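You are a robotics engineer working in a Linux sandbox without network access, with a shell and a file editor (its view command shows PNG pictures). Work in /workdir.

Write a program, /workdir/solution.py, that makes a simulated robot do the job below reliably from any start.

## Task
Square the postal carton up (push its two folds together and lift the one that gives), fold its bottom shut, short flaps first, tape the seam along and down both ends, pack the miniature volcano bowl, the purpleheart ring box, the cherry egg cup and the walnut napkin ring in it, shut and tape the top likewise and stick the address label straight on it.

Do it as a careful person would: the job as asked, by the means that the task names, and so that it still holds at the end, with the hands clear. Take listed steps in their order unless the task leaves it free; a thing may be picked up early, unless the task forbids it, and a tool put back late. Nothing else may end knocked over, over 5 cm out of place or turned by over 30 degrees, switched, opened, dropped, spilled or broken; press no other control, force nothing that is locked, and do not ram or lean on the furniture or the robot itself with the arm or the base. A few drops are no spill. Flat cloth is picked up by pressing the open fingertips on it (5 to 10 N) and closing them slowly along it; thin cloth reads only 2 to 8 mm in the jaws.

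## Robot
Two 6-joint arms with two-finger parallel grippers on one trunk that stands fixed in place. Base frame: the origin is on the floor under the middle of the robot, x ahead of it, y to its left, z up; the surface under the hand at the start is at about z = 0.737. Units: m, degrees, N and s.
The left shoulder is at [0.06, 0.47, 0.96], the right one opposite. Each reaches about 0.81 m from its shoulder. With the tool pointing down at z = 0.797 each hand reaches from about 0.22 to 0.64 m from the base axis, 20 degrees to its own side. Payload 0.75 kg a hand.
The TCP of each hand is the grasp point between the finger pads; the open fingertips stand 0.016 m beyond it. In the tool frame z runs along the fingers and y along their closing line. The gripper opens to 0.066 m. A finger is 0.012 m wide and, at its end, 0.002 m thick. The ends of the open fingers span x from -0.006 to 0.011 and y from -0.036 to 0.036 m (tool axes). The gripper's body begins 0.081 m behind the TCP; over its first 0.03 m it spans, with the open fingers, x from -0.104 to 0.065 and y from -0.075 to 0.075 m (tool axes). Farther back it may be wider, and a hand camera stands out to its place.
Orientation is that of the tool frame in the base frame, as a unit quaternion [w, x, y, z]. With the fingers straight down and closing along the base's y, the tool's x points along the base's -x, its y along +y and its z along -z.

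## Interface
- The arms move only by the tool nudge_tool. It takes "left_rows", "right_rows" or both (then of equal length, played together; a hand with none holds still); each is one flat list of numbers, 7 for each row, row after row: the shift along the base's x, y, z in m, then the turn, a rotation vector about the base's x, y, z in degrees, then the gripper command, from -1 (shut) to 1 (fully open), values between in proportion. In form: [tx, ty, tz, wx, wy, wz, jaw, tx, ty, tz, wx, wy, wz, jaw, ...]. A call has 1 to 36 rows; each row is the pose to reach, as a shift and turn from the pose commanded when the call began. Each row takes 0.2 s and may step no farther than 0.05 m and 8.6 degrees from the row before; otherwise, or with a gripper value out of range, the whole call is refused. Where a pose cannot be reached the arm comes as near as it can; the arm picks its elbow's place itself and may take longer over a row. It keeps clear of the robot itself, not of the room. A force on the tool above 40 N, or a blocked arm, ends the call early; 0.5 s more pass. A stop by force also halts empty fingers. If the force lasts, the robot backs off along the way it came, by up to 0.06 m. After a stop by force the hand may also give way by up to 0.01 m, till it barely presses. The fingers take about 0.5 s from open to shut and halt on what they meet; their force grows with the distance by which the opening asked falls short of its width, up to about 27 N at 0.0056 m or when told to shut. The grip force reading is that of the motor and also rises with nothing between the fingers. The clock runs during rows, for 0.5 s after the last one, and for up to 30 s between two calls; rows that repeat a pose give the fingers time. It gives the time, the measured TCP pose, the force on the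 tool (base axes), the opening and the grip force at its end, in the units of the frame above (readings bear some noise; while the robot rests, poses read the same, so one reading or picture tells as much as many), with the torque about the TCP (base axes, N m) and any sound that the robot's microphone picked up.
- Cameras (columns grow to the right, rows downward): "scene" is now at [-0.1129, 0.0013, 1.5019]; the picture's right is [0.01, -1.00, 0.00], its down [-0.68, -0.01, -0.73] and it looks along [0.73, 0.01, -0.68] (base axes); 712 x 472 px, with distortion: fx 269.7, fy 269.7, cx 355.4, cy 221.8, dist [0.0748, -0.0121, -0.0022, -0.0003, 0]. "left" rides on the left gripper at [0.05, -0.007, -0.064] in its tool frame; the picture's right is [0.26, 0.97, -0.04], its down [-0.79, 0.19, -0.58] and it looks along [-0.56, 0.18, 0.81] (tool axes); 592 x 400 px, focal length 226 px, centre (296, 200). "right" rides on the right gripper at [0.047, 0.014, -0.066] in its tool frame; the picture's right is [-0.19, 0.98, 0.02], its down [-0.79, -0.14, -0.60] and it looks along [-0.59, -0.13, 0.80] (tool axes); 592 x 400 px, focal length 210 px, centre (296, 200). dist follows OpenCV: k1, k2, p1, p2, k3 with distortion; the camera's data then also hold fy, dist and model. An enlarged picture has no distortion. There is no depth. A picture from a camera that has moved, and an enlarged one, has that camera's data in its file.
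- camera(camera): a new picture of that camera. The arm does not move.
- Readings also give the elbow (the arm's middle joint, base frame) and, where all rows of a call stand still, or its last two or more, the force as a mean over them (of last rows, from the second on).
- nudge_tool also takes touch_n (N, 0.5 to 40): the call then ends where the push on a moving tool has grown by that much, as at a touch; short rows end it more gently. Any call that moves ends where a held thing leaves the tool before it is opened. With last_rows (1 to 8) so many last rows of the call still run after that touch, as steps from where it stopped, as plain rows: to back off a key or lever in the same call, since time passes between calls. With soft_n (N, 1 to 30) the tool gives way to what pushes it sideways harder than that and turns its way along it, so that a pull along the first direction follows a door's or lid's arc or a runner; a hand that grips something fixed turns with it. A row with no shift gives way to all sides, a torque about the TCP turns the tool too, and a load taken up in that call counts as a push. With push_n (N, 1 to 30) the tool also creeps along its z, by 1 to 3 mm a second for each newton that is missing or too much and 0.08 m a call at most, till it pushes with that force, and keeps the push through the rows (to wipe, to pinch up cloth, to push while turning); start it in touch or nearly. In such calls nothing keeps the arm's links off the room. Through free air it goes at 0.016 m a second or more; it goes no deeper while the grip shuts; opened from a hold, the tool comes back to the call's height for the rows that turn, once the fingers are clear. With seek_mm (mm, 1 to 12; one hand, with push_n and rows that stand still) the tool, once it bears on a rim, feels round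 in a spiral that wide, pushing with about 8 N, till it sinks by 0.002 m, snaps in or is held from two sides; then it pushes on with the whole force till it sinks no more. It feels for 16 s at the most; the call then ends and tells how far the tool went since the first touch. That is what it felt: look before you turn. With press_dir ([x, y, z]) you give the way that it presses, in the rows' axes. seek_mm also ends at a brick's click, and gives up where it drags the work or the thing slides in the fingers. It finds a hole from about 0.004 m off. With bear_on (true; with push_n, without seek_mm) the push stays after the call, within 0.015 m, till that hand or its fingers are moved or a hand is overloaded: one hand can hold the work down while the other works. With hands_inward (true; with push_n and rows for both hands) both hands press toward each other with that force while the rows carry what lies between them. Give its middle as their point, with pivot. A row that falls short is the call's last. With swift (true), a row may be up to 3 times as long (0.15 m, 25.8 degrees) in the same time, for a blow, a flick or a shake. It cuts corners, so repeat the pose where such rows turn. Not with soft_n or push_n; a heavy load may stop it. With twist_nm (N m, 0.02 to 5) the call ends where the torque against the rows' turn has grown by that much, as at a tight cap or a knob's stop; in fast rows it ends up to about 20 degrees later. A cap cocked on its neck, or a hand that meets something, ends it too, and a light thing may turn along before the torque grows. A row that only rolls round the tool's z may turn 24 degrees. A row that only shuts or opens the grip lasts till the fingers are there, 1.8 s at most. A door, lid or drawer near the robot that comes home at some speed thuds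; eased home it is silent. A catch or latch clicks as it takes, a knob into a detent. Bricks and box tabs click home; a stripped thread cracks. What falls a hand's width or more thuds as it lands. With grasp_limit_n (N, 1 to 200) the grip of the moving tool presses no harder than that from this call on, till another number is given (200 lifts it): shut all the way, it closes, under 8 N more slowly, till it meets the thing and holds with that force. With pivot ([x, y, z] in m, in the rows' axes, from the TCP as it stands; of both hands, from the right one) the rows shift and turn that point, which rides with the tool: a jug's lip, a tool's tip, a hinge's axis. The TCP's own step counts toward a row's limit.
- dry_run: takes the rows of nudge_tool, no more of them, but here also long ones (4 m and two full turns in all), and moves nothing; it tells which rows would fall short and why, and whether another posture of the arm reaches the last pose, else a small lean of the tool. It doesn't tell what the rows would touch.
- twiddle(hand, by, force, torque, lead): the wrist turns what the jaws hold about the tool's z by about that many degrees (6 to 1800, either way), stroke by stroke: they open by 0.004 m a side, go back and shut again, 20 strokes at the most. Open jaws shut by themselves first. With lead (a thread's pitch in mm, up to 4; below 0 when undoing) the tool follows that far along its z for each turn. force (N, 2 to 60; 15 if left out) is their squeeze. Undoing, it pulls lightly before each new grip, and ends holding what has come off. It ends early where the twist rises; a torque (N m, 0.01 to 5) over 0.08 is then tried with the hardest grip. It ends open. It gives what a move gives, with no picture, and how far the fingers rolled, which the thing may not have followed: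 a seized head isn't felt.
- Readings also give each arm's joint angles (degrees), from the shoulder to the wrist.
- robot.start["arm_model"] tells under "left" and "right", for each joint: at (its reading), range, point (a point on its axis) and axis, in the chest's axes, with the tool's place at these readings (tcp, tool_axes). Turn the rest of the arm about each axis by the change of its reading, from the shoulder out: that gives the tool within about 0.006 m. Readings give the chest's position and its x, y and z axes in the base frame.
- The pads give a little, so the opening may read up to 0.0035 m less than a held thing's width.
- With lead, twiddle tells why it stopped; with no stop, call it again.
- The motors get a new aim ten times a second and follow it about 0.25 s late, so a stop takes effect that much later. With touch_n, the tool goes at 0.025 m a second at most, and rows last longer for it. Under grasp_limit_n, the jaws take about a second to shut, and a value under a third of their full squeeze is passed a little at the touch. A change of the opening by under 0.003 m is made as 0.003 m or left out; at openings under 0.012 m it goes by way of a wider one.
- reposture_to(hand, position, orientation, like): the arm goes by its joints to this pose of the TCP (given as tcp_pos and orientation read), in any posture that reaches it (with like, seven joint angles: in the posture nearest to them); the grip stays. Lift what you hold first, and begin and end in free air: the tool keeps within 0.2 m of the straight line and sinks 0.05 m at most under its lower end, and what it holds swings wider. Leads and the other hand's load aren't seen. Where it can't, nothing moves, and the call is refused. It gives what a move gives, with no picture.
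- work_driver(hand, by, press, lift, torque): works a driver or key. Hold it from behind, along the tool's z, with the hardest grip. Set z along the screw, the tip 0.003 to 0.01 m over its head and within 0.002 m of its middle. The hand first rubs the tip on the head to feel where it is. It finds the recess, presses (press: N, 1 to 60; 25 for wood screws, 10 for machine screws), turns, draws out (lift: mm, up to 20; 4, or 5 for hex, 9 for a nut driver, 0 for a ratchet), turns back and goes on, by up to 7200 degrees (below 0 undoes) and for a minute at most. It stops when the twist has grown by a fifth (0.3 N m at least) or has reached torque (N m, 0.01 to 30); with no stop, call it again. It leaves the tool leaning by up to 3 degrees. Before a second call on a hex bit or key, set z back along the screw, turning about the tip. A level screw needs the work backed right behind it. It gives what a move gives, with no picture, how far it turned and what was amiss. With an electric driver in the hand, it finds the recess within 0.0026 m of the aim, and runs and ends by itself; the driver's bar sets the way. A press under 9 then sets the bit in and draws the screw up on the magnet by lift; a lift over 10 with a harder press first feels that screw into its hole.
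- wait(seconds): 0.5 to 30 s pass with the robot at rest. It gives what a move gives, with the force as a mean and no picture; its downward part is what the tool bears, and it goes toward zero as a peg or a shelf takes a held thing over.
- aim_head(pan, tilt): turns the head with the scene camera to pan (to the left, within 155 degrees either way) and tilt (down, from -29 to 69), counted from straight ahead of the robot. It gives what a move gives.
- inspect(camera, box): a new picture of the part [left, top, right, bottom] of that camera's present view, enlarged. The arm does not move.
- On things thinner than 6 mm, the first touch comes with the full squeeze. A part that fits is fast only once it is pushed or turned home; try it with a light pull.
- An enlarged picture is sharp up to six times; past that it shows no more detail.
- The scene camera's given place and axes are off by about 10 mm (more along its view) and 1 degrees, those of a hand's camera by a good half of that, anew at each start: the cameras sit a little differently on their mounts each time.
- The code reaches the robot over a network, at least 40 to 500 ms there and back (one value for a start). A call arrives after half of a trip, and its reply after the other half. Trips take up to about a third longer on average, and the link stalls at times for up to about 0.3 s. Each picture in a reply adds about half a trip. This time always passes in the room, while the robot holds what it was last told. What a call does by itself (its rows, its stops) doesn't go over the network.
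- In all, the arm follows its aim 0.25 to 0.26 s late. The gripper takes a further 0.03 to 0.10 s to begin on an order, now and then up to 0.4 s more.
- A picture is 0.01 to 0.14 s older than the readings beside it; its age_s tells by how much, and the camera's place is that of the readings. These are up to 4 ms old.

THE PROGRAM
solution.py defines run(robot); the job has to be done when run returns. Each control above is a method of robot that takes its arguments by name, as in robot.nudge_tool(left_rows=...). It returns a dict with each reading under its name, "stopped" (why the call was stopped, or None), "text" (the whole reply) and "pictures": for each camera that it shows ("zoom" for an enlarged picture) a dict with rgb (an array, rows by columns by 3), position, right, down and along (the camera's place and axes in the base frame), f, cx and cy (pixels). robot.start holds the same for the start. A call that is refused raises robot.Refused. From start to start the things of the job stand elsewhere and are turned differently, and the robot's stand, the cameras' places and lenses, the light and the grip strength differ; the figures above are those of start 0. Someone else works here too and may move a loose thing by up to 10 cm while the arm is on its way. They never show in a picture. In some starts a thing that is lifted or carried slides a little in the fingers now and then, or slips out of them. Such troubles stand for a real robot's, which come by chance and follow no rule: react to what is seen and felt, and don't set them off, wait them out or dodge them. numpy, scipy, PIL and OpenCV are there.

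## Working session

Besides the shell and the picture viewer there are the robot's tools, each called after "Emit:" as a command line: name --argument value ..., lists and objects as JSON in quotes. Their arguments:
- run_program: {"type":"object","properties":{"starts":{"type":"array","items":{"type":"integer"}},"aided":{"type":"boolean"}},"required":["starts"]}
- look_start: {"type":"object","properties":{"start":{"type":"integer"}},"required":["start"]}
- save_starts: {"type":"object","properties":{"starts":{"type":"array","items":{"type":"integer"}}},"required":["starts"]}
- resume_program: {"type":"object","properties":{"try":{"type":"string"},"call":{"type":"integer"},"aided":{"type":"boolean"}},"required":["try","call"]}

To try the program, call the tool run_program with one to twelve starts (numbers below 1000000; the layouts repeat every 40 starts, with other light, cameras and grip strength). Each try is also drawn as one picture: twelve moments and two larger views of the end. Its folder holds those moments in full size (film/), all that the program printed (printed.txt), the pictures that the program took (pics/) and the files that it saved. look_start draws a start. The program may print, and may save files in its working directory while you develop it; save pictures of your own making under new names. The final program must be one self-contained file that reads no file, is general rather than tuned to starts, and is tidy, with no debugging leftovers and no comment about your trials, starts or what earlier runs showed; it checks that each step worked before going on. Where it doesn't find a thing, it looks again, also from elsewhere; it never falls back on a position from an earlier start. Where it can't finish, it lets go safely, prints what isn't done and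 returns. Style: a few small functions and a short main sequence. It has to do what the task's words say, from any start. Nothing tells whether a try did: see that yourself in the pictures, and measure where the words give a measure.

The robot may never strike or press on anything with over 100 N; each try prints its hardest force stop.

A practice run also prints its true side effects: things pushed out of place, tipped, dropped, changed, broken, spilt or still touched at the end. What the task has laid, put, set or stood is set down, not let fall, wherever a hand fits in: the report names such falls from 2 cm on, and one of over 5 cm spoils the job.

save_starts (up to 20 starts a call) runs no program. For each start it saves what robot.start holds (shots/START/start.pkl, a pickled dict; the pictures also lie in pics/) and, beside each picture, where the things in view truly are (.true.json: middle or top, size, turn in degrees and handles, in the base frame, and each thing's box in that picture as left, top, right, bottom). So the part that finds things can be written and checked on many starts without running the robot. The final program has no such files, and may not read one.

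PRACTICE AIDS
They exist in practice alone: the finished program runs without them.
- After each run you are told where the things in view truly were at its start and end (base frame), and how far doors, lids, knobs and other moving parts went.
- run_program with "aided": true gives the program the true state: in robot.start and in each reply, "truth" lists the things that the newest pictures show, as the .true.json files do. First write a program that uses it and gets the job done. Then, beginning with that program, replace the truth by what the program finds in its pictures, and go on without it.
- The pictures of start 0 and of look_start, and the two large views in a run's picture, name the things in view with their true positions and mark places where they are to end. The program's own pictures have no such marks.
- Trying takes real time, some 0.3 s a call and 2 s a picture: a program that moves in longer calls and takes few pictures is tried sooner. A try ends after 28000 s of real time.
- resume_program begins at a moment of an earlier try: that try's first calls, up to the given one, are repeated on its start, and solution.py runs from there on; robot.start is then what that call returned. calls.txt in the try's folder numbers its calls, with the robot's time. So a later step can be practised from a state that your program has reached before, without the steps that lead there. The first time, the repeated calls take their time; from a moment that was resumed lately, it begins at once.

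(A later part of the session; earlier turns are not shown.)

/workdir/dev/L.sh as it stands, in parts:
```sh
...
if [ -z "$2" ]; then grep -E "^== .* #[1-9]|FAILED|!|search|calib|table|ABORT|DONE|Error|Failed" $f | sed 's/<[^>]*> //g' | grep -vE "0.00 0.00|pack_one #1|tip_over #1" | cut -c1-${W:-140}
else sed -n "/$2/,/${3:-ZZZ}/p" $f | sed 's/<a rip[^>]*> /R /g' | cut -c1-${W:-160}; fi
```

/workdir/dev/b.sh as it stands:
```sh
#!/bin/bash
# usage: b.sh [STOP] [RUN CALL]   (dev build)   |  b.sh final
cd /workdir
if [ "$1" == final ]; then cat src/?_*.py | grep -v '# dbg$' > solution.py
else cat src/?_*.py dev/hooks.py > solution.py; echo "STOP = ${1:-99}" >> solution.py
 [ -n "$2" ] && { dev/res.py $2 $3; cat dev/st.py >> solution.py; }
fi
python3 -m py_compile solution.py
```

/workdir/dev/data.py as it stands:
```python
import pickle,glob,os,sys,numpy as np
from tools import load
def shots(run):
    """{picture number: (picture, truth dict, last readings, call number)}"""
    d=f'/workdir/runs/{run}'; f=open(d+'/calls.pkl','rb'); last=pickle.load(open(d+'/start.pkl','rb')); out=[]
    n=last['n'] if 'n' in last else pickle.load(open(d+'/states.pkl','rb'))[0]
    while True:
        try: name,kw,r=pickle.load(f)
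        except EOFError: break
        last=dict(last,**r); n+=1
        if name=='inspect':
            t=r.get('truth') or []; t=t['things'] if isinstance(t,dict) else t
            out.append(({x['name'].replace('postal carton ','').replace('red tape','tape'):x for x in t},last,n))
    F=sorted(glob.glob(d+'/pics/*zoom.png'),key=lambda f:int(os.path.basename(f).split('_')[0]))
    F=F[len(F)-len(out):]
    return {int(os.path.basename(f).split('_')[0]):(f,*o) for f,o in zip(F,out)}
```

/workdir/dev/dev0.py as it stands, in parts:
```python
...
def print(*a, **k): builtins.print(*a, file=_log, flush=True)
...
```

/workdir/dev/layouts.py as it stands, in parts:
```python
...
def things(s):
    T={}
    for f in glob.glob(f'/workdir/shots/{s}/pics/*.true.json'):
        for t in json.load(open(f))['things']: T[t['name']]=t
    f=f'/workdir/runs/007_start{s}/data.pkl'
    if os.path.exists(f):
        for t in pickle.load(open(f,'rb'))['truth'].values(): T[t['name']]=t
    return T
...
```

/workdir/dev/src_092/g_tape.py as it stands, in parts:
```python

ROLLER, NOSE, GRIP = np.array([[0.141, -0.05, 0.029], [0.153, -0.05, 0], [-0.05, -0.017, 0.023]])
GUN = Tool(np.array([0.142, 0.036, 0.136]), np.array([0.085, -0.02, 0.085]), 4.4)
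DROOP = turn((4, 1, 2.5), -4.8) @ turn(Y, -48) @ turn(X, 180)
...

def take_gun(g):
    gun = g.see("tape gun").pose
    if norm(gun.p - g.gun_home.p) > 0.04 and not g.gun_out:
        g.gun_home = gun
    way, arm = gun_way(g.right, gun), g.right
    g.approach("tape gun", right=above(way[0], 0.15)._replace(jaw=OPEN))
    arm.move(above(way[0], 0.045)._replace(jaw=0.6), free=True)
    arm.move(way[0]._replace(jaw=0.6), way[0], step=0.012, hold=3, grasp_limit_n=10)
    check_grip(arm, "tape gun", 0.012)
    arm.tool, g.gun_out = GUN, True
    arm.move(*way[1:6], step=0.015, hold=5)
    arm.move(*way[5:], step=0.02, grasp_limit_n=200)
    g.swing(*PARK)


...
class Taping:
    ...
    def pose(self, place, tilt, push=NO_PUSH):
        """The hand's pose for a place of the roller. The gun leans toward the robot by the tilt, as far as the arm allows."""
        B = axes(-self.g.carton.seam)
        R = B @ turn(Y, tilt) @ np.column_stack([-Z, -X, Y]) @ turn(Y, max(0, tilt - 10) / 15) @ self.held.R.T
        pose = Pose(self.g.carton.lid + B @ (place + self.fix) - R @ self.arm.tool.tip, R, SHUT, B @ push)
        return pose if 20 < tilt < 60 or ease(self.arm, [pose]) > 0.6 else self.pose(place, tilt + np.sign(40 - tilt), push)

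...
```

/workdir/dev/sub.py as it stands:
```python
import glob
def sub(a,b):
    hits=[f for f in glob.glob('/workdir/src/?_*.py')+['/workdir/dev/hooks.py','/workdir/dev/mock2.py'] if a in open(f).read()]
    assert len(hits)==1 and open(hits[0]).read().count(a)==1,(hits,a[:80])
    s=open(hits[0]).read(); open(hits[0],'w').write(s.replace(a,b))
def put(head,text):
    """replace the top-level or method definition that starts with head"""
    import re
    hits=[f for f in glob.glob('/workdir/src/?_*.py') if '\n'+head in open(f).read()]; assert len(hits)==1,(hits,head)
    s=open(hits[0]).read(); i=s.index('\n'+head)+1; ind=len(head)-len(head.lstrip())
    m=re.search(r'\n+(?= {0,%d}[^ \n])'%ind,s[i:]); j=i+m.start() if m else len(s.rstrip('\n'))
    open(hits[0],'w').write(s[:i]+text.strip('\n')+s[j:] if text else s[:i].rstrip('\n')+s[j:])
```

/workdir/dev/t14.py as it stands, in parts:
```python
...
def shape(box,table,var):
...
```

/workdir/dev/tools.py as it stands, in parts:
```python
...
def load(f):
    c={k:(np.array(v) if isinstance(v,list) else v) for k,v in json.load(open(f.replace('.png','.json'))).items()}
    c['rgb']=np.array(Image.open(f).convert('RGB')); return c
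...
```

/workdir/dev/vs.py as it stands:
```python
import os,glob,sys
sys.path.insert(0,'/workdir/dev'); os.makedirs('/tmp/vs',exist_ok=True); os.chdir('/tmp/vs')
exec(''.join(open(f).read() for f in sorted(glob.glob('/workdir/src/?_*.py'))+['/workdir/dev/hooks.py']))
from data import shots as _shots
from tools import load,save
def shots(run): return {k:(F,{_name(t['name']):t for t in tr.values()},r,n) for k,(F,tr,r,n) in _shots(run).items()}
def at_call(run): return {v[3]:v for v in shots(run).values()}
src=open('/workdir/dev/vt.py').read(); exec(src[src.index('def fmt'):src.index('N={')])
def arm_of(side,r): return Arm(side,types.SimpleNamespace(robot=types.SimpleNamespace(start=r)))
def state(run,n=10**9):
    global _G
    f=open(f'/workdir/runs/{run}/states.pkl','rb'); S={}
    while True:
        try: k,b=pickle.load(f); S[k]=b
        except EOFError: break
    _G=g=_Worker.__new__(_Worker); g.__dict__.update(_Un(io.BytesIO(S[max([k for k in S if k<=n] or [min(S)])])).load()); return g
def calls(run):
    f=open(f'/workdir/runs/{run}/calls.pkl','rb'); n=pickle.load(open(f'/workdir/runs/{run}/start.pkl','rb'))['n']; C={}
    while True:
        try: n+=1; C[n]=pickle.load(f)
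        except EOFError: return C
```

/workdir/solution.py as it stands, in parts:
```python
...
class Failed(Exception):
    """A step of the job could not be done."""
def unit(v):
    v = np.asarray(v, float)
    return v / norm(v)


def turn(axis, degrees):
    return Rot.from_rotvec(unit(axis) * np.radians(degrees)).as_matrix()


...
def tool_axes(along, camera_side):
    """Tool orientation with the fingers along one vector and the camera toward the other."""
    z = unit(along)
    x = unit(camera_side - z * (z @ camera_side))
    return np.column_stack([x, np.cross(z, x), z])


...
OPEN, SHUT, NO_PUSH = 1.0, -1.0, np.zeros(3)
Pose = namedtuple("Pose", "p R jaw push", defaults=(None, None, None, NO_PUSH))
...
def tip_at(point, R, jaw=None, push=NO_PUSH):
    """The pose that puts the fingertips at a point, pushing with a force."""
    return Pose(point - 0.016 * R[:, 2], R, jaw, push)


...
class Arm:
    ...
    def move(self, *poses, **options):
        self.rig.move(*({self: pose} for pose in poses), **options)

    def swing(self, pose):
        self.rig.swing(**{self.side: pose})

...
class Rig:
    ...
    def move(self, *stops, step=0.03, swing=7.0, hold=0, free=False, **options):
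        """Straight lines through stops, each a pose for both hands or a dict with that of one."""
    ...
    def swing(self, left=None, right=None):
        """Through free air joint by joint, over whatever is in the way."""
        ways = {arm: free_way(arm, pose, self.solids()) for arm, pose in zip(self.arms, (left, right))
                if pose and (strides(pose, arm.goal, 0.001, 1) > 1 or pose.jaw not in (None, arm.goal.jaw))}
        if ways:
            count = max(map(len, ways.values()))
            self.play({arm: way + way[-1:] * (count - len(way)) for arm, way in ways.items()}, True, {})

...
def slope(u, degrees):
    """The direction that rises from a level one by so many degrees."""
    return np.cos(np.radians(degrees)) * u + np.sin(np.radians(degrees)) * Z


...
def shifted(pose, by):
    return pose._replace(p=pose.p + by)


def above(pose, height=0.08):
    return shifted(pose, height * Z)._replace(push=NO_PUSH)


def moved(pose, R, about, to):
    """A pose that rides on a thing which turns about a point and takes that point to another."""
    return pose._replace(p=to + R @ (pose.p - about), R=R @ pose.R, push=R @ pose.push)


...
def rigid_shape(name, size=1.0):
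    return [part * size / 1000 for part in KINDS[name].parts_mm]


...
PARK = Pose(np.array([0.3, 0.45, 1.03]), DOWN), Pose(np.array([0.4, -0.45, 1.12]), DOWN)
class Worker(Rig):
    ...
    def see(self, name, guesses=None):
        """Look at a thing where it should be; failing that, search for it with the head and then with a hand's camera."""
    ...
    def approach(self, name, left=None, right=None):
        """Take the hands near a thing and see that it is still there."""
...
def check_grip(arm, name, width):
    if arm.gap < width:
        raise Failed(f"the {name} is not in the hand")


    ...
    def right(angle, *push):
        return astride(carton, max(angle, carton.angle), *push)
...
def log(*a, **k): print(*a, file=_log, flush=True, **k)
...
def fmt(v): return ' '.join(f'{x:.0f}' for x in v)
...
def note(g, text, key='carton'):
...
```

```bash
cd /workdir; for r in 087_start25 088_start6 091_start18 092_start22 096_start47; do echo "#### $r"; grep -B4 -A8 "slipped" runs/$r/log.txt | sed 's/<[^>]*> //g' | cut -c1-170 | head -30; done
```

```text
#### 087_start25
  643 tape gun 0.69 517 -339 -5 | e -1 4 yaw -6
  650 0.68 held 147 30 136 rot 3 -2 2 e -4 3 -1
  654 carton 0.34 402 -73 -14 89 89 90 89 90 | e -1 2 yaw -15 tilt 90 a 88 bb90 bl90 tb90 tf79 tl91 tr91
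  ! 655 stopped in row 11 (right hand): the held thing left the tool
  657 FAILED a thing slipped from the hand @1352: 420 0 800 yaw -15 tilt 90 a 88 bb90 bf90 bl90 tb88 tf78 tl91 tr91 | l -7 -6 1 F -2 1 3 g 53 | r 1 0 6 F 1 0 -2 g 0
  !! resync left -2 -16 39
  665 carton 0.54 402 -74 -14 87 53 93 55 90 | e ? yaw -15 tilt 90 a -1 
  666 carton 0.30 402 -74 -14 87 90 90 90 90 | e ? yaw -15 tilt 90 a -1 
  covered -5 -3 -5 -5 -6 -19 -18 -16 -4 -3 1 3
  covered 0 -0 -0 0 0 1 0 -0 0 -0 0 6
== 13 tape #2 call 667 t 1195 cpu 106
  !! centre box 2 51 -14
  669 carton 0.53 402 -74 -14 87 53 93 55 90 | e -1 1 yaw -15 tilt 90 a 88 bb90 bf90 tb53 tf52 tl91 tr91
#### 088_start6
  pack egg cup 80 -900
  in egg cup 3 31 111
  485 egg cup 0.78 340 114 -0 | e -6 -1 yaw -100
  ! 487 stopped in row 5 (right hand): the held thing left the tool
  489 FAILED a thing slipped from the hand @876: 424 -49 794 yaw -20 tilt 90 a 88 bb90 bf90 bl90 tf-17 | r -0 -0 -0 F 1 5 -1 g 0
  495 carton 0.47 400 -120 -19 87 -17 1 -25 9 | e -1 3 yaw -20 tilt 90 a 88 tb-26
== 9 pack_one #2 call 495 t 937 cpu 84
  496 egg cup 0.78 346 130 4 | e -6 -1 yaw -121
  497 napkin ring 0.81 473 109 4 | e -5 0 yaw -178
  pack egg cup -900 -900
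  shift egg cup left 346 130 745 -> 410 80 745 0 -198 -195 -194 -188 -177 -176 -174 -154 -153 -132 -111 -95 ease 100 100 -1.00
  500 egg cup 0.77 346 130 7 | e -6 -1 yaw -121
  503 grip: 353 129 762 yaw -121 tilt 1 z -3 36 tip 348 130 13 | l 2 -0 -1 F 2 -0 1 g 44
--
  876 0.68 e 1 -1 1 box 1 -1 3 TRUE 121 -1 -18 miss 1 -1 -6 lag -3 3 4 fix -8 -20 18
  878 0.69 e 1 1 3 box 0 -1 3 TRUE 121 1 -34 miss 0 3 -1 lag -3 5 4 fix -10 -23 19
  880 0.67 e 0 -2 5 box 1 -1 3 TRUE 122 4 -54 miss 1 2 -1 lag -3 5 6 fix -12 -24 19
  ! 886 stopped in row 15 (right hand): the held thing left the tool
  888 FAILED a thing slipped from the hand @1392: 435 -49 794 yaw -20 tilt 90 a 88 bf90 bl90 tb90 tf90 tl91 tr90 | l 0 0 -2 F 0 0 -1 g 53 | r 1 2 4 F 1 -0 -4 g 0
  894 carton 0.49 409 -120 -20 88 90 90 90 90 | e -1 1 yaw -20 tilt 90 a 88 tb90
  895 carton 0.50 409 -120 -20 88 90 90 90 90 | e -1 1 yaw -20 tilt 90 a 88 tb90
  covered 58 58 57 59 60 60 61 61 62 62 62 65
  covered 67 66 66 66 65 66 65 65 64 63 64 63
  covered 54 54 54 55 51 51 53 53 50 53 54 51
== 14 lay_label #0 call 900 t 1563 cpu 131
  901 label feeder 0.88 608 66 -4 | e -7 2 yaw -95
  label yaw 0 0.8
#### 091_start18
  pack napkin ring -900
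  shift napkin ring left 448 210 746 -> 280 110 746 0 49 49 49 50 50 50 50 50 51 51 51 51 ease 100 100 -1.00
  488 grip: 452 211 761 yaw -16 tilt 0 z -2 32 tip 451 212 8 | l -1 1 -2 F 1 1 3 g 47
  ! 489 stopped in row 5 (left hand): the held thing left the tool
  491 FAILED a thing slipped from the hand @915: 429 -49 796 yaw -19 tilt 90 a -1 bf90 tb-22 tf-18 | l -0 -0 0 F 2 -2 -1 g 0
  499 carton 0.37 404 -122 -20 87 -18 1 3 0 | e ? yaw -19 tilt 90 a -1 tb-22
== 10 pack_one #1 call 499 t 972 cpu 87
  search napkin ring 0.02 0.66
  pack napkin ring -900
  shift napkin ring left 426 170 746 -> 280 110 746 0 49 49 49 50 50 50 50 50 51 51 51 51 ease 100 100 -1.00
  509 grip: 425 173 761 yaw 0 tilt 0 z -2 32 tip 426 174 9 | l -2 1 -1 F -1 1 3 g 47
  514 put: 281 112 763 yaw 1 tilt 0 z -0 35 tip 281 113 11 | l -1 0 0 F 1 -0 2 g 47
  519 carton 0.35 406 -122 -19 87 -18 2 3 -1 | e ? yaw -19 tilt 90 a -1 tb-22
#### 092_start22
  624 tape gun 0.69 439 -443 39 | e -3 -3 yaw 38
  631 0.67 held 150 31 132 rot 1 -3 2 e 2 6 1
  635 carton 0.28 418 -83 -17 89 97 110 89 89 | e -2 -4 yaw -17 tilt 90 a 89 bb90 bl90 tb90 tf80 tl90 tr90
  ! 636 stopped in row 12 (right hand): the held thing left the tool
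  638 FAILED a thing slipped from the hand @1421: 441 -5 792 yaw -17 tilt 90 a 89 bb90 bf90 bl90 tb86 tf77 tl89 tr90 | l -1 -5 2 F -1 1 3 g 53 | r 2 1 8 F 0 0 -2 g 0
  !! resync left -8 -18 35
  648 carton 0.47 418 -83 -17 88 52 89 55 87 | e ? yaw -17 tilt 90 a -1 
  649 carton 0.29 418 -82 -18 88 90 90 90 90 | e ? yaw -17 tilt 90 a -1 
  covered -3 -1 -3 -3 -20 -26 -25 -23 -2 -2 1 3
  covered -0 -0 1 -0 0 1 1 0 0 -1 9 62
== 13 tape #1 call 650 t 1323 cpu 132
  !! centre box 18 42 -17 0
  652 carton 0.47 419 -83 -18 88 52 89 55 88 | e -1 -4 yaw -17 tilt 90 a 89 bb90 bf90 tb53 tf53 tl89 tr88
#### 096_start47
  place 492 -199 -75 -> 400 -220 -90 bench 400 -125 740
  shift napkin ring left 392 39 740 -> 280 180 740 0 -22 -22 -21 -21 -20 -20 -19 -19 -18 -18 -17 -16 ease 100 100 -1.00
  137 grip: 390 46 751 yaw 125 tilt 0 z -5 26 tip 393 43 5 | l -1 2 -5 F -2 2 1 g 47
  ! 138 stopped in row 5 (left hand): the held thing left the tool
  140 FAILED a thing slipped from the hand @1076: 473 -124 737 yaw -75 tilt 0 a 2  | l 1 2 -0 F -0 -1 -0 g 0
  148 carton 0.58 492 -199 -75 2 -0 -0 -0 -0 | e ? yaw -75 tilt 0 a -1 
== 0 square_up #1 call 148 t 276 cpu 29
  place 492 -199 -75 -> 400 -220 -90 bench 400 -125 740
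  shift napkin ring left 399 30 740 -> 280 170 740 0 -22 -22 -21 -21 -20 -20 -19 -19 -18 -18 -17 -16 ease 100 100 -1.00
  154 napkin ring 0.76 399 30 -2 | e 0 -4 yaw 129
  157 grip: 399 34 751 yaw 129 tilt 0 z -5 26 tip 395 34 5 | l -1 2 -5 F -1 2 4 g 47
  162 put: 279 172 756 yaw 129 tilt 0 z 0 32 tip 277 171 10 | l -1 0 -0 F 1 -1 1 g 47
  167 napkin ring 0.81 283 166 -6 | e 1 -5 yaw 129
```

```bash
cd /workdir; for r in 087_start25 088_start6 092_start22; do echo "#### $r"; ls runs/$r runs/$r/film | head -40 | tr '\n' ' '; echo; sed -n '/left the tool/,$p' runs/$r/log.txt | grep -E "gun" | cut -c1-150 | tail -8; done; cd dev; cat > _t.py <<'E'
from vs import *
for r,n0 in (('087_start25',655),('088_start6',886),('092_start22',636)):
    C=calls(r); last=None
    for n in sorted(C):
        if n<n0-6: continue
        tr=C[n][2].get('truth') or []
        for t in (tr['things'] if isinstance(tr,dict) else tr):
            if t['name'].endswith('tape gun'):
                s=str({k:t[k] for k in t if k in('centre','yaw','tilt','handles','foot_top_z','size')})
                if s!=last: print(r,n,C[n][0],s); last=s
E
python3 _t.py
```

```text
#### 087_start25
runs/087_start25: calls.pkl calls.txt film film.png log.txt pics printed.txt solution.py start.pkl states.pkl  runs/087_start25/film: 00_0s.png 01_34s.png 02_88s.png 03_125s.png 04_184s.png 05_298s.png 06_420s.png 07_644s.png 08_756s.png 09_886s.png 10_1095s.png 11_1245s.png 
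  510 tape gun 0.78 511 -339 -6
  513 tape gun 0.70 511 -339 -6 | e -1 4 yaw -6
  621 FAILED the tape gun does not follow the seam @1356: 421 -22 800 yaw -16 tilt 90 a 88 bb90 bl90 tb90 tf81 tl91 tr91 | l 1 0 -1 F 1 -2 15 g 53 | r
<snap>   630 gun back:  | l 1 0 -1 F 0 -2 17 g 53 | r -1 -1 -2 F -0 0 -2 g 53
  640 tape gun 0.78 517 -339 -5
  643 tape gun 0.69 517 -339 -5 | e -1 4 yaw -6
  search tape gun 0.06 0.79
  685 FAILED the tape gun was not found @1349: 424 -53 801 yaw -19 tilt 90 a -1 
#### 088_start6
runs/088_start6: calls.pkl calls.txt film film.png log.txt pics printed.txt solution.py start.pkl states.pkl  runs/088_start6/film: 00_0s.png 01_48s.png 02_108s.png 03_177s.png 04_287s.png 05_448s.png 06_622s.png 07_813s.png 08_1009s.png 09_1247s.png 10_1536s.png 11_1804s.png 
  997 FAILED the tape gun was not found @1238: 433 -50 794 yaw -20 tilt 90 a 88 tb90
  search tape gun 0.05 0.77
  1012 FAILED the tape gun was not found @1238: 433 -50 794 yaw -20 tilt 90 a 88 tb90
  search tape gun 0.05 0.77
  1027 FAILED the tape gun was not found @1238: 433 -50 794 yaw -20 tilt 90 a 88 tb90
  search tape gun 0.05 0.77
  1042 FAILED the tape gun was not found @1238: 433 -50 794 yaw -20 tilt 90 a 88 tb90
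<run_path>.Failed: the tape gun was not found
#### 092_start22
runs/092_start22: calls.pkl calls.txt film film.png log.txt pics printed.txt solution.py start.pkl states.pkl  runs/092_start22/film: 00_0s.png 01_49s.png 02_83s.png 03_139s.png 04_228s.png 05_323s.png 06_505s.png 07_660s.png 08_819s.png 09_1012s.png 10_1186s.png 11_1443s.png 
  search tape gun 0.05 0.70
  668 FAILED the tape gun was not found @1419: 432 -49 792 yaw -20 tilt 90 a -1 
  search tape gun 0.05 0.70
  687 FAILED the tape gun was not found @1419: 432 -49 792 yaw -20 tilt 90 a -1 
  search tape gun 0.05 0.70
  706 FAILED the tape gun was not found @1419: 432 -49 792 yaw -20 tilt 90 a -1 
087_start25 649 nudge_tool {'centre': [0.348, -0.468, 1.087], 'size': [0.307, 0.125, 0.058], 'yaw': 179.0, 'tilt': 47, 'foot_top_z': [0.952, 1.222], 'handles': [[0.411, -0.452, 1.156]]}
087_start25 650 inspect {'centre': [0.347, -0.468, 1.087], 'size': [0.307, 0.125, 0.058], 'yaw': 179.0, 'tilt': 47, 'foot_top_z': [0.952, 1.222], 'handles': [[0.411, -0.452, 1.156]]}
087_start25 651 nudge_tool {'centre': [0.347, -0.469, 1.087], 'size': [0.307, 0.125, 0.058], 'yaw': 179.0, 'tilt': 47, 'foot_top_z': [0.952, 1.222], 'handles': [[0.41, -0.452, 1.156]]}
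087_start25 652 nudge_tool {'centre': [0.347, -0.468, 1.087], 'size': [0.307, 0.125, 0.058], 'yaw': 179.0, 'tilt': 47, 'foot_top_z': [0.952, 1.222], 'handles': [[0.41, -0.452, 1.156]]}
087_start25 653 nudge_tool {'centre': [0.347, -0.469, 1.087], 'size': [0.307, 0.125, 0.058], 'yaw': 179.0, 'tilt': 47, 'foot_top_z': [0.952, 1.222], 'handles': [[0.41, -0.452, 1.156]]}
087_start25 662 nudge_tool {'centre': [0.555, -0.431, 0.776], 'size': [0.307, 0.125, 0.058], 'yaw': 153.0, 'tilt': 174, 'foot_top_z': [0.733, 0.818], 'handles': [[0.631, -0.489, 0.769]]}
087_start25 663 reposture_to {'centre': [0.556, -0.431, 0.776], 'size': [0.307, 0.125, 0.058], 'yaw': 153.0, 'tilt': 175, 'foot_top_z': [0.734, 0.817], 'handles': [[0.631, -0.489, 0.769]]}
087_start25 664 nudge_tool {'centre': [0.556, -0.431, 0.775], 'size': [0.307, 0.125, 0.058], 'yaw': 153.0, 'tilt': 176, 'foot_top_z': [0.734, 0.816], 'handles': [[0.631, -0.489, 0.769]]}
087_start25 665 inspect {'centre': [0.555, -0.432, 0.776], 'size': [0.307, 0.125, 0.058], 'yaw': 153.0, 'tilt': 174, 'foot_top_z': [0.734, 0.818], 'handles': [[0.63, -0.49, 0.769]]}
087_start25 666 inspect {'centre': [0.556, -0.431, 0.775], 'size': [0.307, 0.125, 0.058], 'yaw': 153.0, 'tilt': 176, 'foot_top_z': [0.736, 0.815], 'handles': [[0.631, -0.489, 0.769]]}
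087_start25 667 inspect {'centre': [0.556, -0.431, 0.775], 'size': [0.307, 0.125, 0.058], 'yaw': 153.0, 'tilt': 176, 'foot_top_z': [0.735, 0.816], 'handles': [[0.631, -0.489, 0.769]]}
087_start25 675 nudge_tool {'centre': [0.554, -0.44, 0.776], 'size': [0.307, 0.125, 0.058], 'yaw': 152.0, 'tilt': 175, 'foot_top_z': [0.734, 0.818], 'handles': [[0.628, -0.499, 0.769]]}
087_start25 676 inspect {'centre': [0.554, -0.44, 0.776], 'size': [0.307, 0.125, 0.058], 'yaw': 152.0, 'tilt': 175, 'foot_top_z': [0.734, 0.817], 'handles': [[0.628, -0.499, 0.769]]}
087_start25 677 inspect {'centre': [0.555, -0.44, 0.775], 'size': [0.307, 0.125, 0.058], 'yaw': 152.0, 'tilt': 176, 'foot_top_z': [0.735, 0.816], 'handles': [[0.629, -0.499, 0.769]]}
087_start25 678 inspect {'centre': [0.554, -0.441, 0.776], 'size': [0.307, 0.125, 0.058], 'yaw': 152.0, 'tilt': 174, 'foot_top_z': [0.734, 0.818], 'handles': [[0.628, -0.5, 0.769]]}
087_start25 679 inspect {'centre': [0.555, -0.441, 0.775], 'size': [0.307, 0.125, 0.058], 'yaw': 152.0, 'tilt': 176, 'foot_top_z': [0.735, 0.816], 'handles': [[0.629, -0.5, 0.769]]}
087_start25 683 nudge_tool {'centre': [0.554, -0.443, 0.775], 'size': [0.307, 0.125, 0.058], 'yaw': 151.0, 'tilt': 176, 'foot_top_z': [0.735, 0.815], 'handles': [[0.628, -0.503, 0.769]]}
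087_start25 684 inspect {'centre': [0.553, -0.445, 0.776], 'size': [0.307, 0.125, 0.058], 'yaw': 151.0, 'tilt': 175, 'foot_top_z': [0.734, 0.817], 'handles': [[0.627, -0.505, 0.769]]}
087_start25 685 inspect {'centre': [0.554, -0.444, 0.775], 'size': [0.307, 0.125, 0.058], 'yaw': 151.0, 'tilt': 176, 'foot_top_z': [0.735, 0.816], 'handles': [[0.627, -0.504, 0.769]]}
087_start25 686 nudge_tool {'centre': [0.554, -0.444, 0.775], 'size': [0.307, 0.125, 0.058], 'yaw': 151.0, 'tilt': 176, 'foot_top_z': [0.736, 0.815], 'handles': [[0.627, -0.505, 0.769]]}
087_start25 687 nudge_tool {'centre': [0.553, -0.446, 0.776], 'size': [0.307, 0.125, 0.058], 'yaw': 151.0, 'tilt': 174, 'foot_top_z': [0.733, 0.818], 'handles': [[0.626, -0.507, 0.769]]}
087_start25 688 nudge_tool {'centre': [0.554, -0.445, 0.775], 'size': [0.307, 0.125, 0.058], 'yaw': 151.0, 'tilt': 176, 'foot_top_z': [0.736, 0.815], 'handles': [[0.627, -0.506, 0.769]]}
087_start25 690 nudge_tool {'centre': [0.553, -0.447, 0.775], 'size': [0.307, 0.125, 0.058], 'yaw': 150.0, 'tilt': 176, 'foot_top_z': [0.736, 0.815], 'handles': [[0.626, -0.508, 0.769]]}
087_start25 691 inspect {'centre': [0.552, -0.448, 0.776], 'size': [0.307, 0.125, 0.058], 'yaw': 150.0, 'tilt': 175, 'foot_top_z': [0.734, 0.817], 'handles': [[0.625, -0.509, 0.769]]}
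087_start25 692 inspect {'centre': [0.553, -0.448, 0.775], 'size': [0.307, 0.125, 0.058], 'yaw': 150.0, 'tilt': 176, 'foot_top_z': [0.735, 0.816], 'handles': [[0.625, -0.509, 0.769]]}
087_start25 694 nudge_tool {'centre': [0.553, -0.447, 0.775], 'size': [0.307, 0.125, 0.058], 'yaw': 150.0, 'tilt': 176, 'foot_top_z': [0.736, 0.815], 'handles': [[0.625, -0.509, 0.769]]}
087_start25 695 nudge_tool {'centre': [0.551, -0.449, 0.776], 'size': [0.307, 0.125, 0.058], 'yaw': 150.0, 'tilt': 174, 'foot_top_z': [0.733, 0.818], 'handles': [[0.623, -0.511, 0.769]]}
087_start25 696 nudge_tool {'centre': [0.552, -0.448, 0.775], 'size': [0.307, 0.125, 0.058], 'yaw': 150.0, 'tilt': 176, 'foot_top_z': [0.735, 0.816], 'handles': [[0.624, -0.51, 0.769]]}
088_start6 880 inspect {'centre': [0.195, -0.044, 0.898], 'size': [0.307, 0.125, 0.058], 'yaw': -22.0, 'tilt': 92, 'foot_top_z': [0.776, 1.021], 'handles': [[0.11, -0.008, 0.922]]}
088_start6 881 nudge_tool {'centre': [0.183, -0.039, 0.902], 'size': [0.307, 0.125, 0.058], 'yaw': -22.0, 'tilt': 94, 'foot_top_z': [0.778, 1.026], 'handles': [[0.099, -0.004, 0.927]]}
088_start6 882 nudge_tool {'centre': [0.273, -0.061, 0.958], 'size': [0.307, 0.125, 0.058], 'yaw': -28.0, 'tilt': 88, 'foot_top_z': [0.793, 1.124], 'handles': [[0.222, -0.034, 1.033]]}
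088_start6 883 nudge_tool {'centre': [0.232, -0.051, 1.091], 'size': [0.307, 0.125, 0.058], 'yaw': -29.0, 'tilt': 89, 'foot_top_z': [0.925, 1.258], 'handles': [[0.187, -0.027, 1.171]]}
088_start6 884 nudge_tool {'centre': [0.233, -0.051, 1.092], 'size': [0.307, 0.125, 0.058], 'yaw': -29.0, 'tilt': 89, 'foot_top_z': [0.925, 1.258], 'handles': [[0.187, -0.027, 1.171]]}
088_start6 885 nudge_tool {'centre': [0.342, -0.466, 1.088], 'size': [0.307, 0.125, 0.058], 'yaw': 172.0, 'tilt': 45, 'foot_top_z': [0.955, 1.222], 'handles': [[0.409, -0.458, 1.155]]}
088_start6 893 nudge_tool {'centre': [0.435, -0.625, 0.792], 'size': [0.307, 0.125, 0.058], 'yaw': 103.0, 'tilt': 90, 'foot_top_z': [0.68, 0.904], 'handles': [[0.456, -0.716, 0.776]]}
092_start22 630 nudge_tool {'centre': [0.351, -0.465, 1.088], 'size': [0.307, 0.125, 0.058], 'yaw': -180.0, 'tilt': 47, 'foot_top_z': [0.953, 1.223], 'handles': [[0.414, -0.447, 1.157]]}
092_start22 631 inspect {'centre': [0.351, -0.465, 1.089], 'size': [0.307, 0.125, 0.058], 'yaw': -179.0, 'tilt': 47, 'foot_top_z': [0.954, 1.224], 'handles': [[0.414, -0.447, 1.158]]}
092_start22 645 nudge_tool {'centre': [0.539, -0.376, 0.767], 'size': [0.307, 0.125, 0.058], 'yaw': 157.0, 'tilt': 176, 'foot_top_z': [0.726, 0.807], 'handles': [[0.619, -0.428, 0.76]]}
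```

```bash
cd /workdir; python3 - <<'E'
import cv2, numpy as np
ims=[cv2.imread(f) for f in ('runs/087_start25/film/11_1245s.png','runs/088_start6/film/11_1804s.png','runs/092_start22/film/11_1443s.png','runs/092_start22/film/00_0s.png')]
print([i.shape for i in ims])
ims=[cv2.resize(i,(760,int(760*i.shape[0]/i.shape[1]))) for i in ims]
cv2.imwrite('pics/m.png',np.vstack([np.hstack(ims[:2]),np.hstack(ims[2:])]))
E
```

```text
[(400, 640, 3), (400, 640, 3), (400, 640, 3), (400, 640, 3)]
```

View /workdir/pics/m.png

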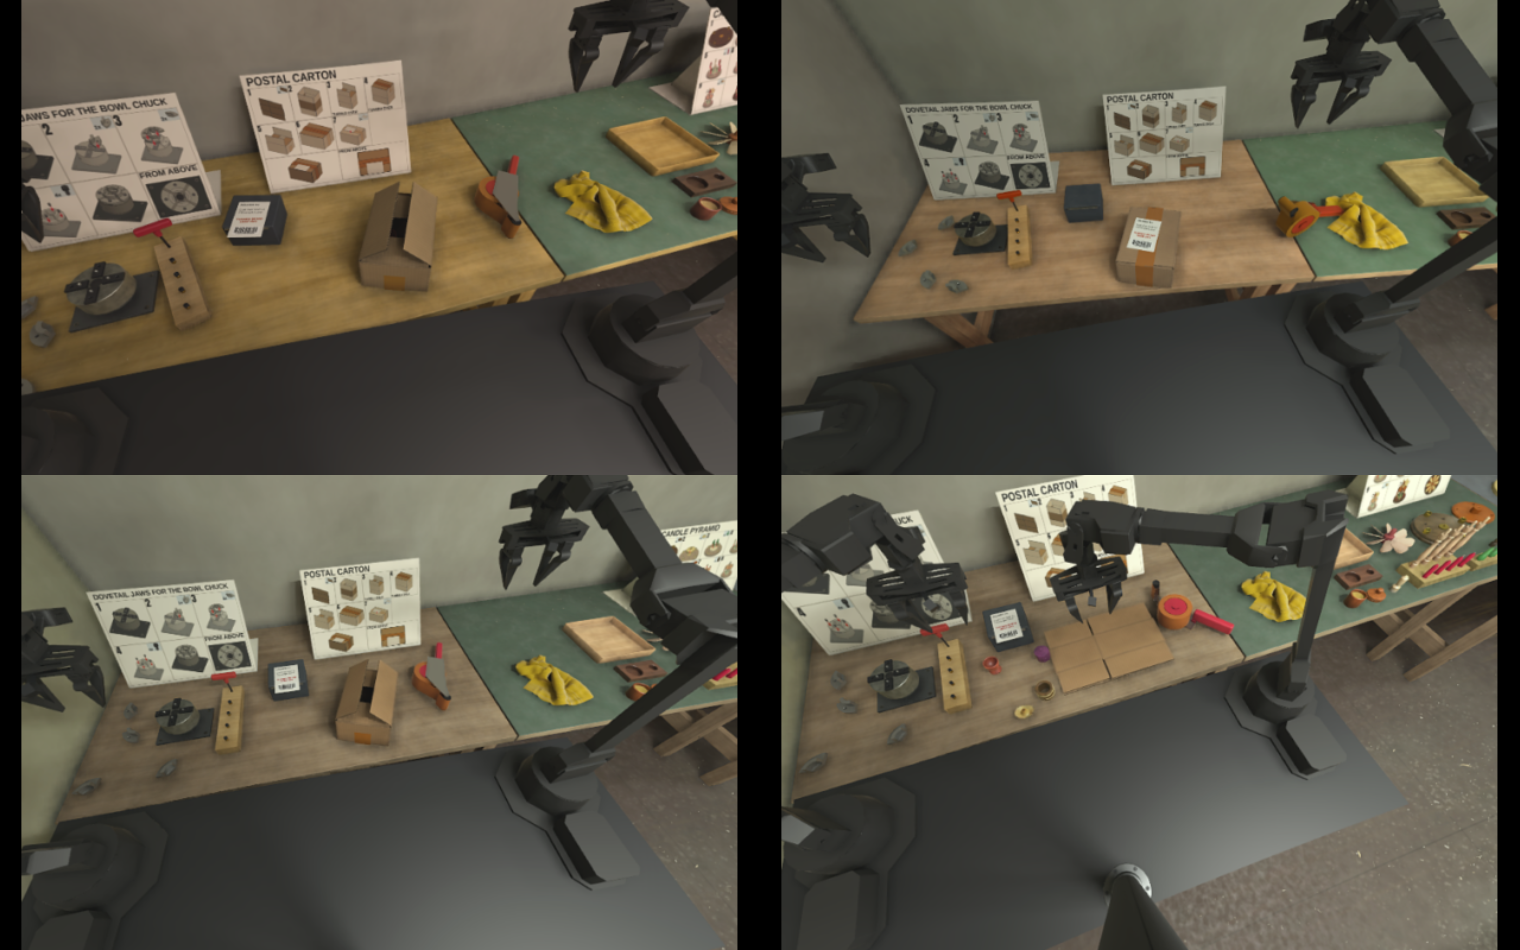

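```bash
cd /workdir/dev && cat > _e.py <<'E'
from sub import *
sub("""ROLLER, NOSE, GRIP = np.array([[0.141, -0.05, 0.029], [0.153, -0.05, 0], [-0.05, -0.017, 0.023]])
""","""ROLLER, NOSE, GRIP, TAIL = np.array([[0.141, -0.05, 0.029], [0.153, -0.05, 0], [-0.05, -0.017, 0.023], [-0.12, -0.017, 0.024]])
SIDES = [Pose(up * Z, turn(Y, -pitch) @ turn(X, roll)) for roll, pitch, up in ((0, 0, 0), (180, 4, 0.056), (-90, 20, 0.05), (90, 7, 0.045))]
""")
sub('''def take_gun(g):
    gun = g.see("tape gun").pose
''','''def topple_gun(g, gun):
    """Push the gun, which stands on its edge, over onto its plate."""
    start, end = (tip_at(gun.p + gun.R @ (0.037, 0.009, z) + 0.03 * Z, tool_axes(slope(X, -75), -X), SHUT) for z in (0.09, 0))
    g.approach("tape gun", right=above(start, 0.1))
    g.right.move(start, end, above(end), step=0.01)


def turn_gun_over(g, gun):
    """Let the gun hang from the end of its handle, and lay it down the other way."""
    along, arm = unit(gun.R[:, 0] * (1, 1, 0)), g.right
    grips = [Pose(gun.p + gun.R @ TAIL, turn(Z, yaw) @ tool_axes(slope(along, pitch), along), SHUT) for pitch in (-90, -115, -65) for yaw in (0, 15)]
    grip, hanging = max(([grip, shifted(grip, 0.14 * along + 0.32 * Z)] for grip in grips), key=partial(ease, arm))
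    way = [Pose((0.56, -0.45, g.table) + turn(Y, angle) @ (TAIL - NOSE), tool_axes(slope(X, -90 + angle / 3), -X), SHUT) for angle in range(90, -1, -10)]
    g.approach("tape gun", right=above(grip, 0.1)._replace(jaw=OPEN))
    arm.move(grip._replace(jaw=OPEN), grip, step=0.012, hold=3, grasp_limit_n=10)
    check_grip(arm, "tape gun", 0.012)
    arm.move(hanging, step=0.015)
    note(g, 'hanging', 'tape gun')  # dbg
    arm.swing(above(way[0], 0.05))
    arm.move(*way, way[-1]._replace(jaw=OPEN), step=0.012, hold=3)
    arm.move(above(arm.goal), grasp_limit_n=200)


def recover_gun(g):
    """Find the gun that has slipped from the hand, on whichever side it lies, and get it onto its plate."""
    for _ in range(4):
        g.swing(*PARK)
        last = g.things["tape gun"]
        thing = g.see("tape gun", [last._replace(shape=partial(placed, rigid_shape("tape gun"), side), place=(*last.place[:2], yaw))
                                   for side in SIDES for yaw in (0, 180)])
        gun = moved(thing.shape.args[1], thing.pose.R, 0 * Z, thing.pose.p)
        log('  !! fallen gun', fmt(gun.p * 1000), fmt(gun.R[:, 2] * 100))  # dbg
        if gun.R[2, 2] > 0.5:
            return gun
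        (topple_gun if gun.R[2, 2] > -0.5 else turn_gun_over)(g, gun)
    raise Failed("the tape gun lies on the wrong side")


def take_gun(g):
    gun = recover_gun(g) if g.gun_out else g.see("tape gun").pose
''')
E
python3 _e.py; sed -i 's/    grips = \[Pose(gun.p + gun.R @ TAIL/    hands = [Pose(gun.p + gun.R @ TAIL/; s/\[grip, shifted(grip, 0.14 \* along + 0.32 \* Z)\] for grip in grips)/[hand, shifted(hand, 0.14 * along + 0.32 * Z)] for hand in hands)/' ../src/g_tape.py; grep -n "hands" ../src/g_tape.py; cd ..; grep "^==" runs/088_start6/log.txt | tail -8; dev/b.sh 14 092_start22 650; echo "MAXTRY = 2" >> solution.py
```

```text
42:    hands = [Pose(gun.p + gun.R @ TAIL, turn(Z, yaw) @ tool_axes(slope(along, pitch), along), SHUT) for pitch in (-90, -115, -65) for yaw in (0, 15)]
43:    grip, hanging = max(([hand, shifted(hand, 0.14 * along + 0.32 * Z)] for hand in hands), key=partial(ease, arm))
== 14 lay_label #0 call 900 t 1563 cpu 131
== 15 press_label #0 call 938 t 1646 cpu 134
== 16 tidy_up #0 call 958 t 1683 cpu 134
== 16 tidy_up #1 call 973 t 1702 cpu 141
== 16 tidy_up #2 call 988 t 1722 cpu 147
== 16 tidy_up #3 call 1003 t 1741 cpu 153
== 16 tidy_up #4 call 1018 t 1760 cpu 159
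== 16 tidy_up #5 call 1033 t 1779 cpu 165
/workdir/runs/092_start22 650
```

Emit:
resume_program --try "092_start22" --call 650 --aided true

```text
start 22: the program ran to its end; ended at 1618 s after 141 calls; force stops 1, the hardest at 40 N; side effects: none; picture: runs/098_start22/film.png
truly, at the start (base frame, m): postal carton middle [0.429, -0.083, 0.741], turned -89.0 degrees; miniature volcano bowl middle [0.277, 0.134, 0.75], turned 83.0 degrees; postal carton inside top [0.384, -0.084, 0.818], turned -89.0 degrees; purpleheart ring box middle [0.455, 0.044, 0.76], turned -100.0 degrees; cherry egg cup middle [0.456, 0.194, 0.758], turned 30.0 degrees; walnut napkin ring middle [0.323, 0.064, 0.755], turned -55.0 degrees; address label middle [0.544, 0.12, 0.814], turned -89.0 degrees; postal carton left bottom flap middle [0.343, -0.055, 0.747], turned to 0.0 degrees (shut 90.0, open 0.0); postal carton front bottom flap middle [0.34, -0.085, 0.741], turned to 0.0 degrees (shut 90.0, open 0.0); postal carton left wall middle [0.428, -0.053, 0.747], turned to 2.0 degrees (shut 90.0, open 0.0); postal carton back bottom flap middle [0.344, -0.235, 0.75], turned to 0.0 degrees (shut 90.0, open 0.0); jaw screw middle [0.372, 0.305, 0.773], turned -179.0 degrees; jaw screw middle [0.418, 0.305, 0.773], turned -179.0 degrees; postal carton back wall middle [0.433, -0.233, 0.75], turned to 178.0 degrees (shut 90.0, open 0.0); jaw screw middle [0.464, 0.306, 0.773], turned -179.0 degrees; red hex key middle [0.564, 0.308, 0.796], turned -89.0 degrees
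truly, at the end (base frame, m): postal carton middle [0.435, -0.027, 0.792], turned -20.0 degrees; miniature volcano bowl middle [0.378, -0.056, 0.757], turned 98.0 degrees; postal carton inside top [0.41, -0.099, 0.747], turned -20.0 degrees; purpleheart ring box middle [0.436, -0.07, 0.765], turned -132.0 degrees; cherry egg cup middle [0.39, -0.12, 0.763], turned -161.0 degrees; walnut napkin ring middle [0.444, -0.15, 0.763], turned 161.0 degrees; address label middle [0.545, 0.121, 0.814], turned -89.0 degrees; dovetail jaw middle [0.32, 0.463, 0.753], turned 50.0 degrees; jaw screw middle [0.372, 0.305, 0.773], turned -179.0 degrees; jaw screw middle [0.418, 0.305, 0.773], turned -179.0 degrees; jaw screw middle [0.464, 0.306, 0.773], turned -179.0 degrees; dovetail jaw middle [0.303, 0.654, 0.753], turned 34.0 degrees; dovetail jaw middle [0.451, 0.591, 0.753], turned 139.0 degrees; screw rack middle [0.464, 0.306, 0.758], turned -89.0 degrees; red tape gun middle [0.446, -0.435, 0.768], turned 39.0 degrees; red hex key middle [0.564, 0.308, 0.796], turned -89.0 degrees
truly, parts that move: postal carton left bottom flap turns from 90 (shut) to 0 (open) degrees: 0 at the start, -0.1 to 150.9 on the way, 89.7 at the end; postal carton front bottom flap turns from 90 (shut) to 0 (open) degrees: 0 at the start, -1.4 to 90.3 on the way, 90 at the end; postal carton left wall turns from 90 (shut) to 0 (open) degrees: 2 at the start, 2 to 135 on the way, 88.9 at the end; postal carton back bottom flap turns from 90 (shut) to 0 (open) degrees: 0 at the start, -9.1 to 90.3 on the way, 90 at the end; postal carton back wall turns from 90 (shut) to 0 (open) degrees: 178 at the start, 45 to 178 on the way, 91.1 at the end; postal carton left top flap turns from 90 (shut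) to 0 (open) degrees: 0 at the start, 0 to 151.5 on the way, 90.1 at the end; postal carton front top flap turns from 90 (shut) to 0 (open) degrees: 0 at the start, -40.6 to 90.3 on the way, 90.3 at the end; postal carton back top flap turns from 90 (shut) to 0 (open) degrees: 0 at the start, -47.7 to 90.3 on the way, 90.2 at the end
```

```bash
cd /workdir; ls runs | tail -3; sed 's/<a rip[^>]*> /R /g' runs/098_start22/log.txt | grep -v "TRUE" | cut -c1-170 | head -50
```

```text
097_start41
097_start56
098_start22
== 13 tape #0 call 650 t 1323 cpu 1
  !! centre box 18 42 -17 0
  652 carton 0.47 418 -83 -18 88 52 88 55 87 | e -2 -4 yaw -17 tilt 90 a 89 bb90 bf90 tb53 tf53 tl89 tr88
  656 tipped: 432 -49 792 yaw -20 tilt 90 a 89 bb90 bf90 bl90 tb53 tf53 tl89 tr88 | l 10 7 -1 F 0 3 0 g 53 | r -3 -2 -3 F 1 0 -3 g 53
  659 carton 0.49 406 -125 -20 89 53 90 54 89 | e ? yaw -20 tilt 90 a -1 
  search tape gun 0.14 0.70
  662 tape gun 0.65 537 -379 156
  !! fallen gun 537 -379 794 -6 3 -100
  664 tape gun 0.63 537 -379 157 | e -2 -3 yaw 157 TILT 176
  667 hanging: 521 -367 945 yaw -26 tilt 83 z 51 363 tip 298 449 276 | r -1 2 -8 F 0 0 -7 g 22
  search tape gun 0.16 0.65
  675 tape gun 0.76 402 -408 -4 | e -2 -2 yaw -4
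  !! fallen gun 402 -408 738 0 0 100
  678 tape gun 0.73 402 -408 -4 | e -2 -2 yaw -4
  685 0.66 held 151 30 131 rot -1 -3 2 e 2 8 2
  689 carton 0.29 409 -103 -19 89 97 93 89 89 | e -2 -3 yaw -20 tilt 90 a 89 bb90 bl90 tb90 tf80 tl90 tr90
  adopt 8 -6 -7
<snap, rip, snap>   782 gun back: 446 -435 768 yaw 39 tilt 0 z 1 59 tip 408 -492 156 | l 2 3 -4 F 0 -0 -3 g 53 | r -1 -2 -1 F 1 1 -3 g 53
  785 carton 0.42 410 -103 -20 89 90 90 90 90 | e ? yaw -20 tilt 90 a -1 
  786 carton 0.42 409 -103 -20 89 90 90 90 90 | e ? yaw -20 tilt 90 a -1 
  covered 74 72 73 75 73 76 75 77 77 77 78 80
  covered 77 79 77 75 73 73 73 73 73 72 71 71
  covered 70 70 71 72 71 74 73 71 71 69 62 57
== 14 run #0 call 791 t 1618 cpu 54
DONE
```

```bash
cd /workdir/dev; cat > _t.py <<'E'
from vs import *
g=state('088_start6',958); print(sorted(g.__dict__), g.k, g.gun_out, g.things.keys())
g2=state('098_start22',650); print(set(g2.__dict__)-set(g.__dict__))
E
python3 _t.py; cd ..; dev/b.sh 17 088_start6 958
```

```text
['arms', 'attempt', 'carton', 'clock', 'gun_home', 'gun_out', 'head', 'hoped', 'k', 'left', 'matches', 'n', 'pressed', 'right', 'table', 'things'] 16 True dict_keys(['carton', 'tape gun', 'label feeder', 'screw rack'])
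{'edge'}
/workdir/runs/088_start6 958
```

Emit:
resume_program --try "088_start6" --call 958 --aided true

```text
start 6: the program ran to its end; ended at 1788 s after 28 calls; force stops 0; side effects: none; picture: runs/099_start6/film.png
truly, at the start (base frame, m): postal carton middle [0.479, -0.125, 0.744], turned -95.0 degrees; miniature volcano bowl middle [0.376, 0.147, 0.752], turned 165.0 degrees; postal carton inside top [0.434, -0.122, 0.821], turned -95.0 degrees; purpleheart ring box middle [0.394, 0.03, 0.762], turned 65.0 degrees; cherry egg cup middle [0.481, 0.003, 0.761], turned -99.0 degrees; walnut napkin ring middle [0.478, 0.109, 0.759], turned -178.0 degrees; address label middle [0.615, 0.064, 0.817], turned -95.0 degrees; jaw screw middle [0.467, 0.268, 0.776], turned -174.0 degrees; jaw screw middle [0.512, 0.273, 0.776], turned -174.0 degrees; postal carton back bottom flap middle [0.378, -0.268, 0.753], turned to 0.0 degrees (shut 90.0, open 0.0); screw rack middle [0.558, 0.277, 0.761], turned -84.0 degrees; postal carton front bottom flap middle [0.39, -0.118, 0.744], turned to 0.0 degrees (shut 90.0, open 0.0); postal carton back wall middle [0.467, -0.275, 0.753], turned to 178.0 degrees (shut 90.0, open 0.0); postal carton left bottom flap middle [0.397, -0.088, 0.75], turned to 0.0 degrees (shut 90.0, open 0.0); red hex key middle [0.658, 0.287, 0.799], turned -84.0 degrees; label feeder middle [0.641, 0.062, 0.78], turned -95.0 degrees
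truly, at the end (base frame, m): postal carton middle [0.433, -0.05, 0.794], turned -20.0 degrees; miniature volcano bowl middle [0.367, -0.078, 0.759], turned -74.0 degrees; postal carton inside top [0.407, -0.122, 0.75], turned -20.0 degrees; purpleheart ring box middle [0.381, -0.153, 0.768], turned -108.0 degrees; cherry egg cup middle [0.427, -0.082, 0.765], turned -76.0 degrees; walnut napkin ring middle [0.448, -0.178, 0.766], turned -71.0 degrees; address label middle [0.414, -0.107, 0.847], turned -113.0 degrees; dovetail jaw middle [0.401, 0.435, 0.756], turned -32.0 degrees; dovetail jaw middle [0.44, 0.519, 0.756], turned 114.0 degrees; jaw screw middle [0.467, 0.268, 0.776], turned -174.0 degrees; red tape gun middle [0.466, -0.483, 0.771], turned 38.0 degrees; jaw screw middle [0.512, 0.273, 0.776], turned -174.0 degrees; postal carton back top flap middle [0.398, -0.16, 0.845], turned to 90.2 degrees (shut 90.0, open 0.0); screw rack middle [0.558, 0.277, 0.761], turned -84.0 degrees; postal carton back wall middle [0.385, -0.196, 0.794], turned to 91.5 degrees (shut 90.0, open 0.0); postal carton right top flap middle [0.473, -0.147, 0.841], turned to 90.0 degrees (shut 90.0, open 0.0)
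truly, parts that move: postal carton back bottom flap turns from 90 (shut) to 0 (open) degrees: 0 at the start, -6.7 to 90.5 on the way, 90 at the end; postal carton front bottom flap turns from 90 (shut) to 0 (open) degrees: 0 at the start, -1.1 to 90.5 on the way, 90 at the end; postal carton back wall turns from 90 (shut) to 0 (open) degrees: 178 at the start, 45 to 178 on the way, 91.5 at the end; postal carton left bottom flap turns from 90 (shut) to 0 (open) degrees: 0 at the start, 0 to 155.3 on the way, 89.7 at the end; postal carton left wall turns from 90 (shut) to 0 (open) degrees: 2 at the start, 2 to 135 on the way, 88.5 at the end; postal carton left top flap turns from 90 (shut) to 0 (open) degrees: 0 at the start, 0 to 155.6 on the way, 91.1 at the end; postal carton front top flap turns from 90 (shut) to 0 (open) degrees: 0 at the start, -34.3 to 90.4 on the way, 90.3 at the end; postal carton back top flap turns from 90 (shut) to 0 (open) degrees: 0 at the start, -48.2 to 90.4 on the way, 90.2 at the end
```

```bash
cd /workdir; sed 's/<a rip[^>]*> /R /g' runs/099_start6/log.txt | grep -v "TRUE" | cut -c1-170 | head -40
```

```text
== 16 tidy_up #0 call 958 t 1683 cpu 1
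  search tape gun 0.21 0.77
  961 tape gun 0.75 466 -618 103 | e 31 7 yaw 103 TILT 90
  !! fallen gun 466 -618 795 -97 -23 0
  963 tape gun 0.71 466 -618 103 | e 31 7 yaw 103 TILT 90
  search tape gun 0.22 0.75
  968 tape gun 0.79 525 -609 70 | e 3 1 yaw 69
  !! fallen gun 525 -609 745 0 0 100
  970 tape gun 0.77 525 -609 70 | e 3 1 yaw 69
  983 gun back: 466 -483 771 yaw 38 tilt 0 z -3 55 tip 439 -528 155 | r -2 0 -2 F -0 1 -2 g 53
  986 carton 0.48 408 -122 -19 88 90 90 90 90 | e -1 1 yaw -20 tilt 90 a 88 tb90 tr90
== 17 run #0 call 986 t 1787 cpu 50
DONE
```

```bash
cd /workdir; grep -i -o '"name": "[^"]*goal[^}]*' shots/0/pics/*scene*.true.json | head; python3 - <<'E'
import json,glob
for f in glob.glob('shots/0/pics/*scene*.true.json'):
    d=json.load(open(f)); 
    print(d.keys() if isinstance(d,dict) else len(d))
    for t in (d['things'] if isinstance(d,dict) else d):
        if any(k in t['name'] for k in('label','leaflet','inside','sheet')): print(t)
E
ls pics | head -30
```

```text
dict_keys(['time_s', 'things'])
{'name': 'postal carton inside', 'top': [0.423, -0.11, 0.816], 'size': [0.198, 0.138], 'yaw': -94.0}
{'name': 'address label', 'centre': [0.606, 0.053, 0.812], 'size': [0.076, 0.114, 0.0], 'yaw': -82.0, 'tilt': 0, 'foot_top_z': [0.812, 0.813], 'box': [333, 215, 356, 238]}
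lay.png
m.png
m2.png
```

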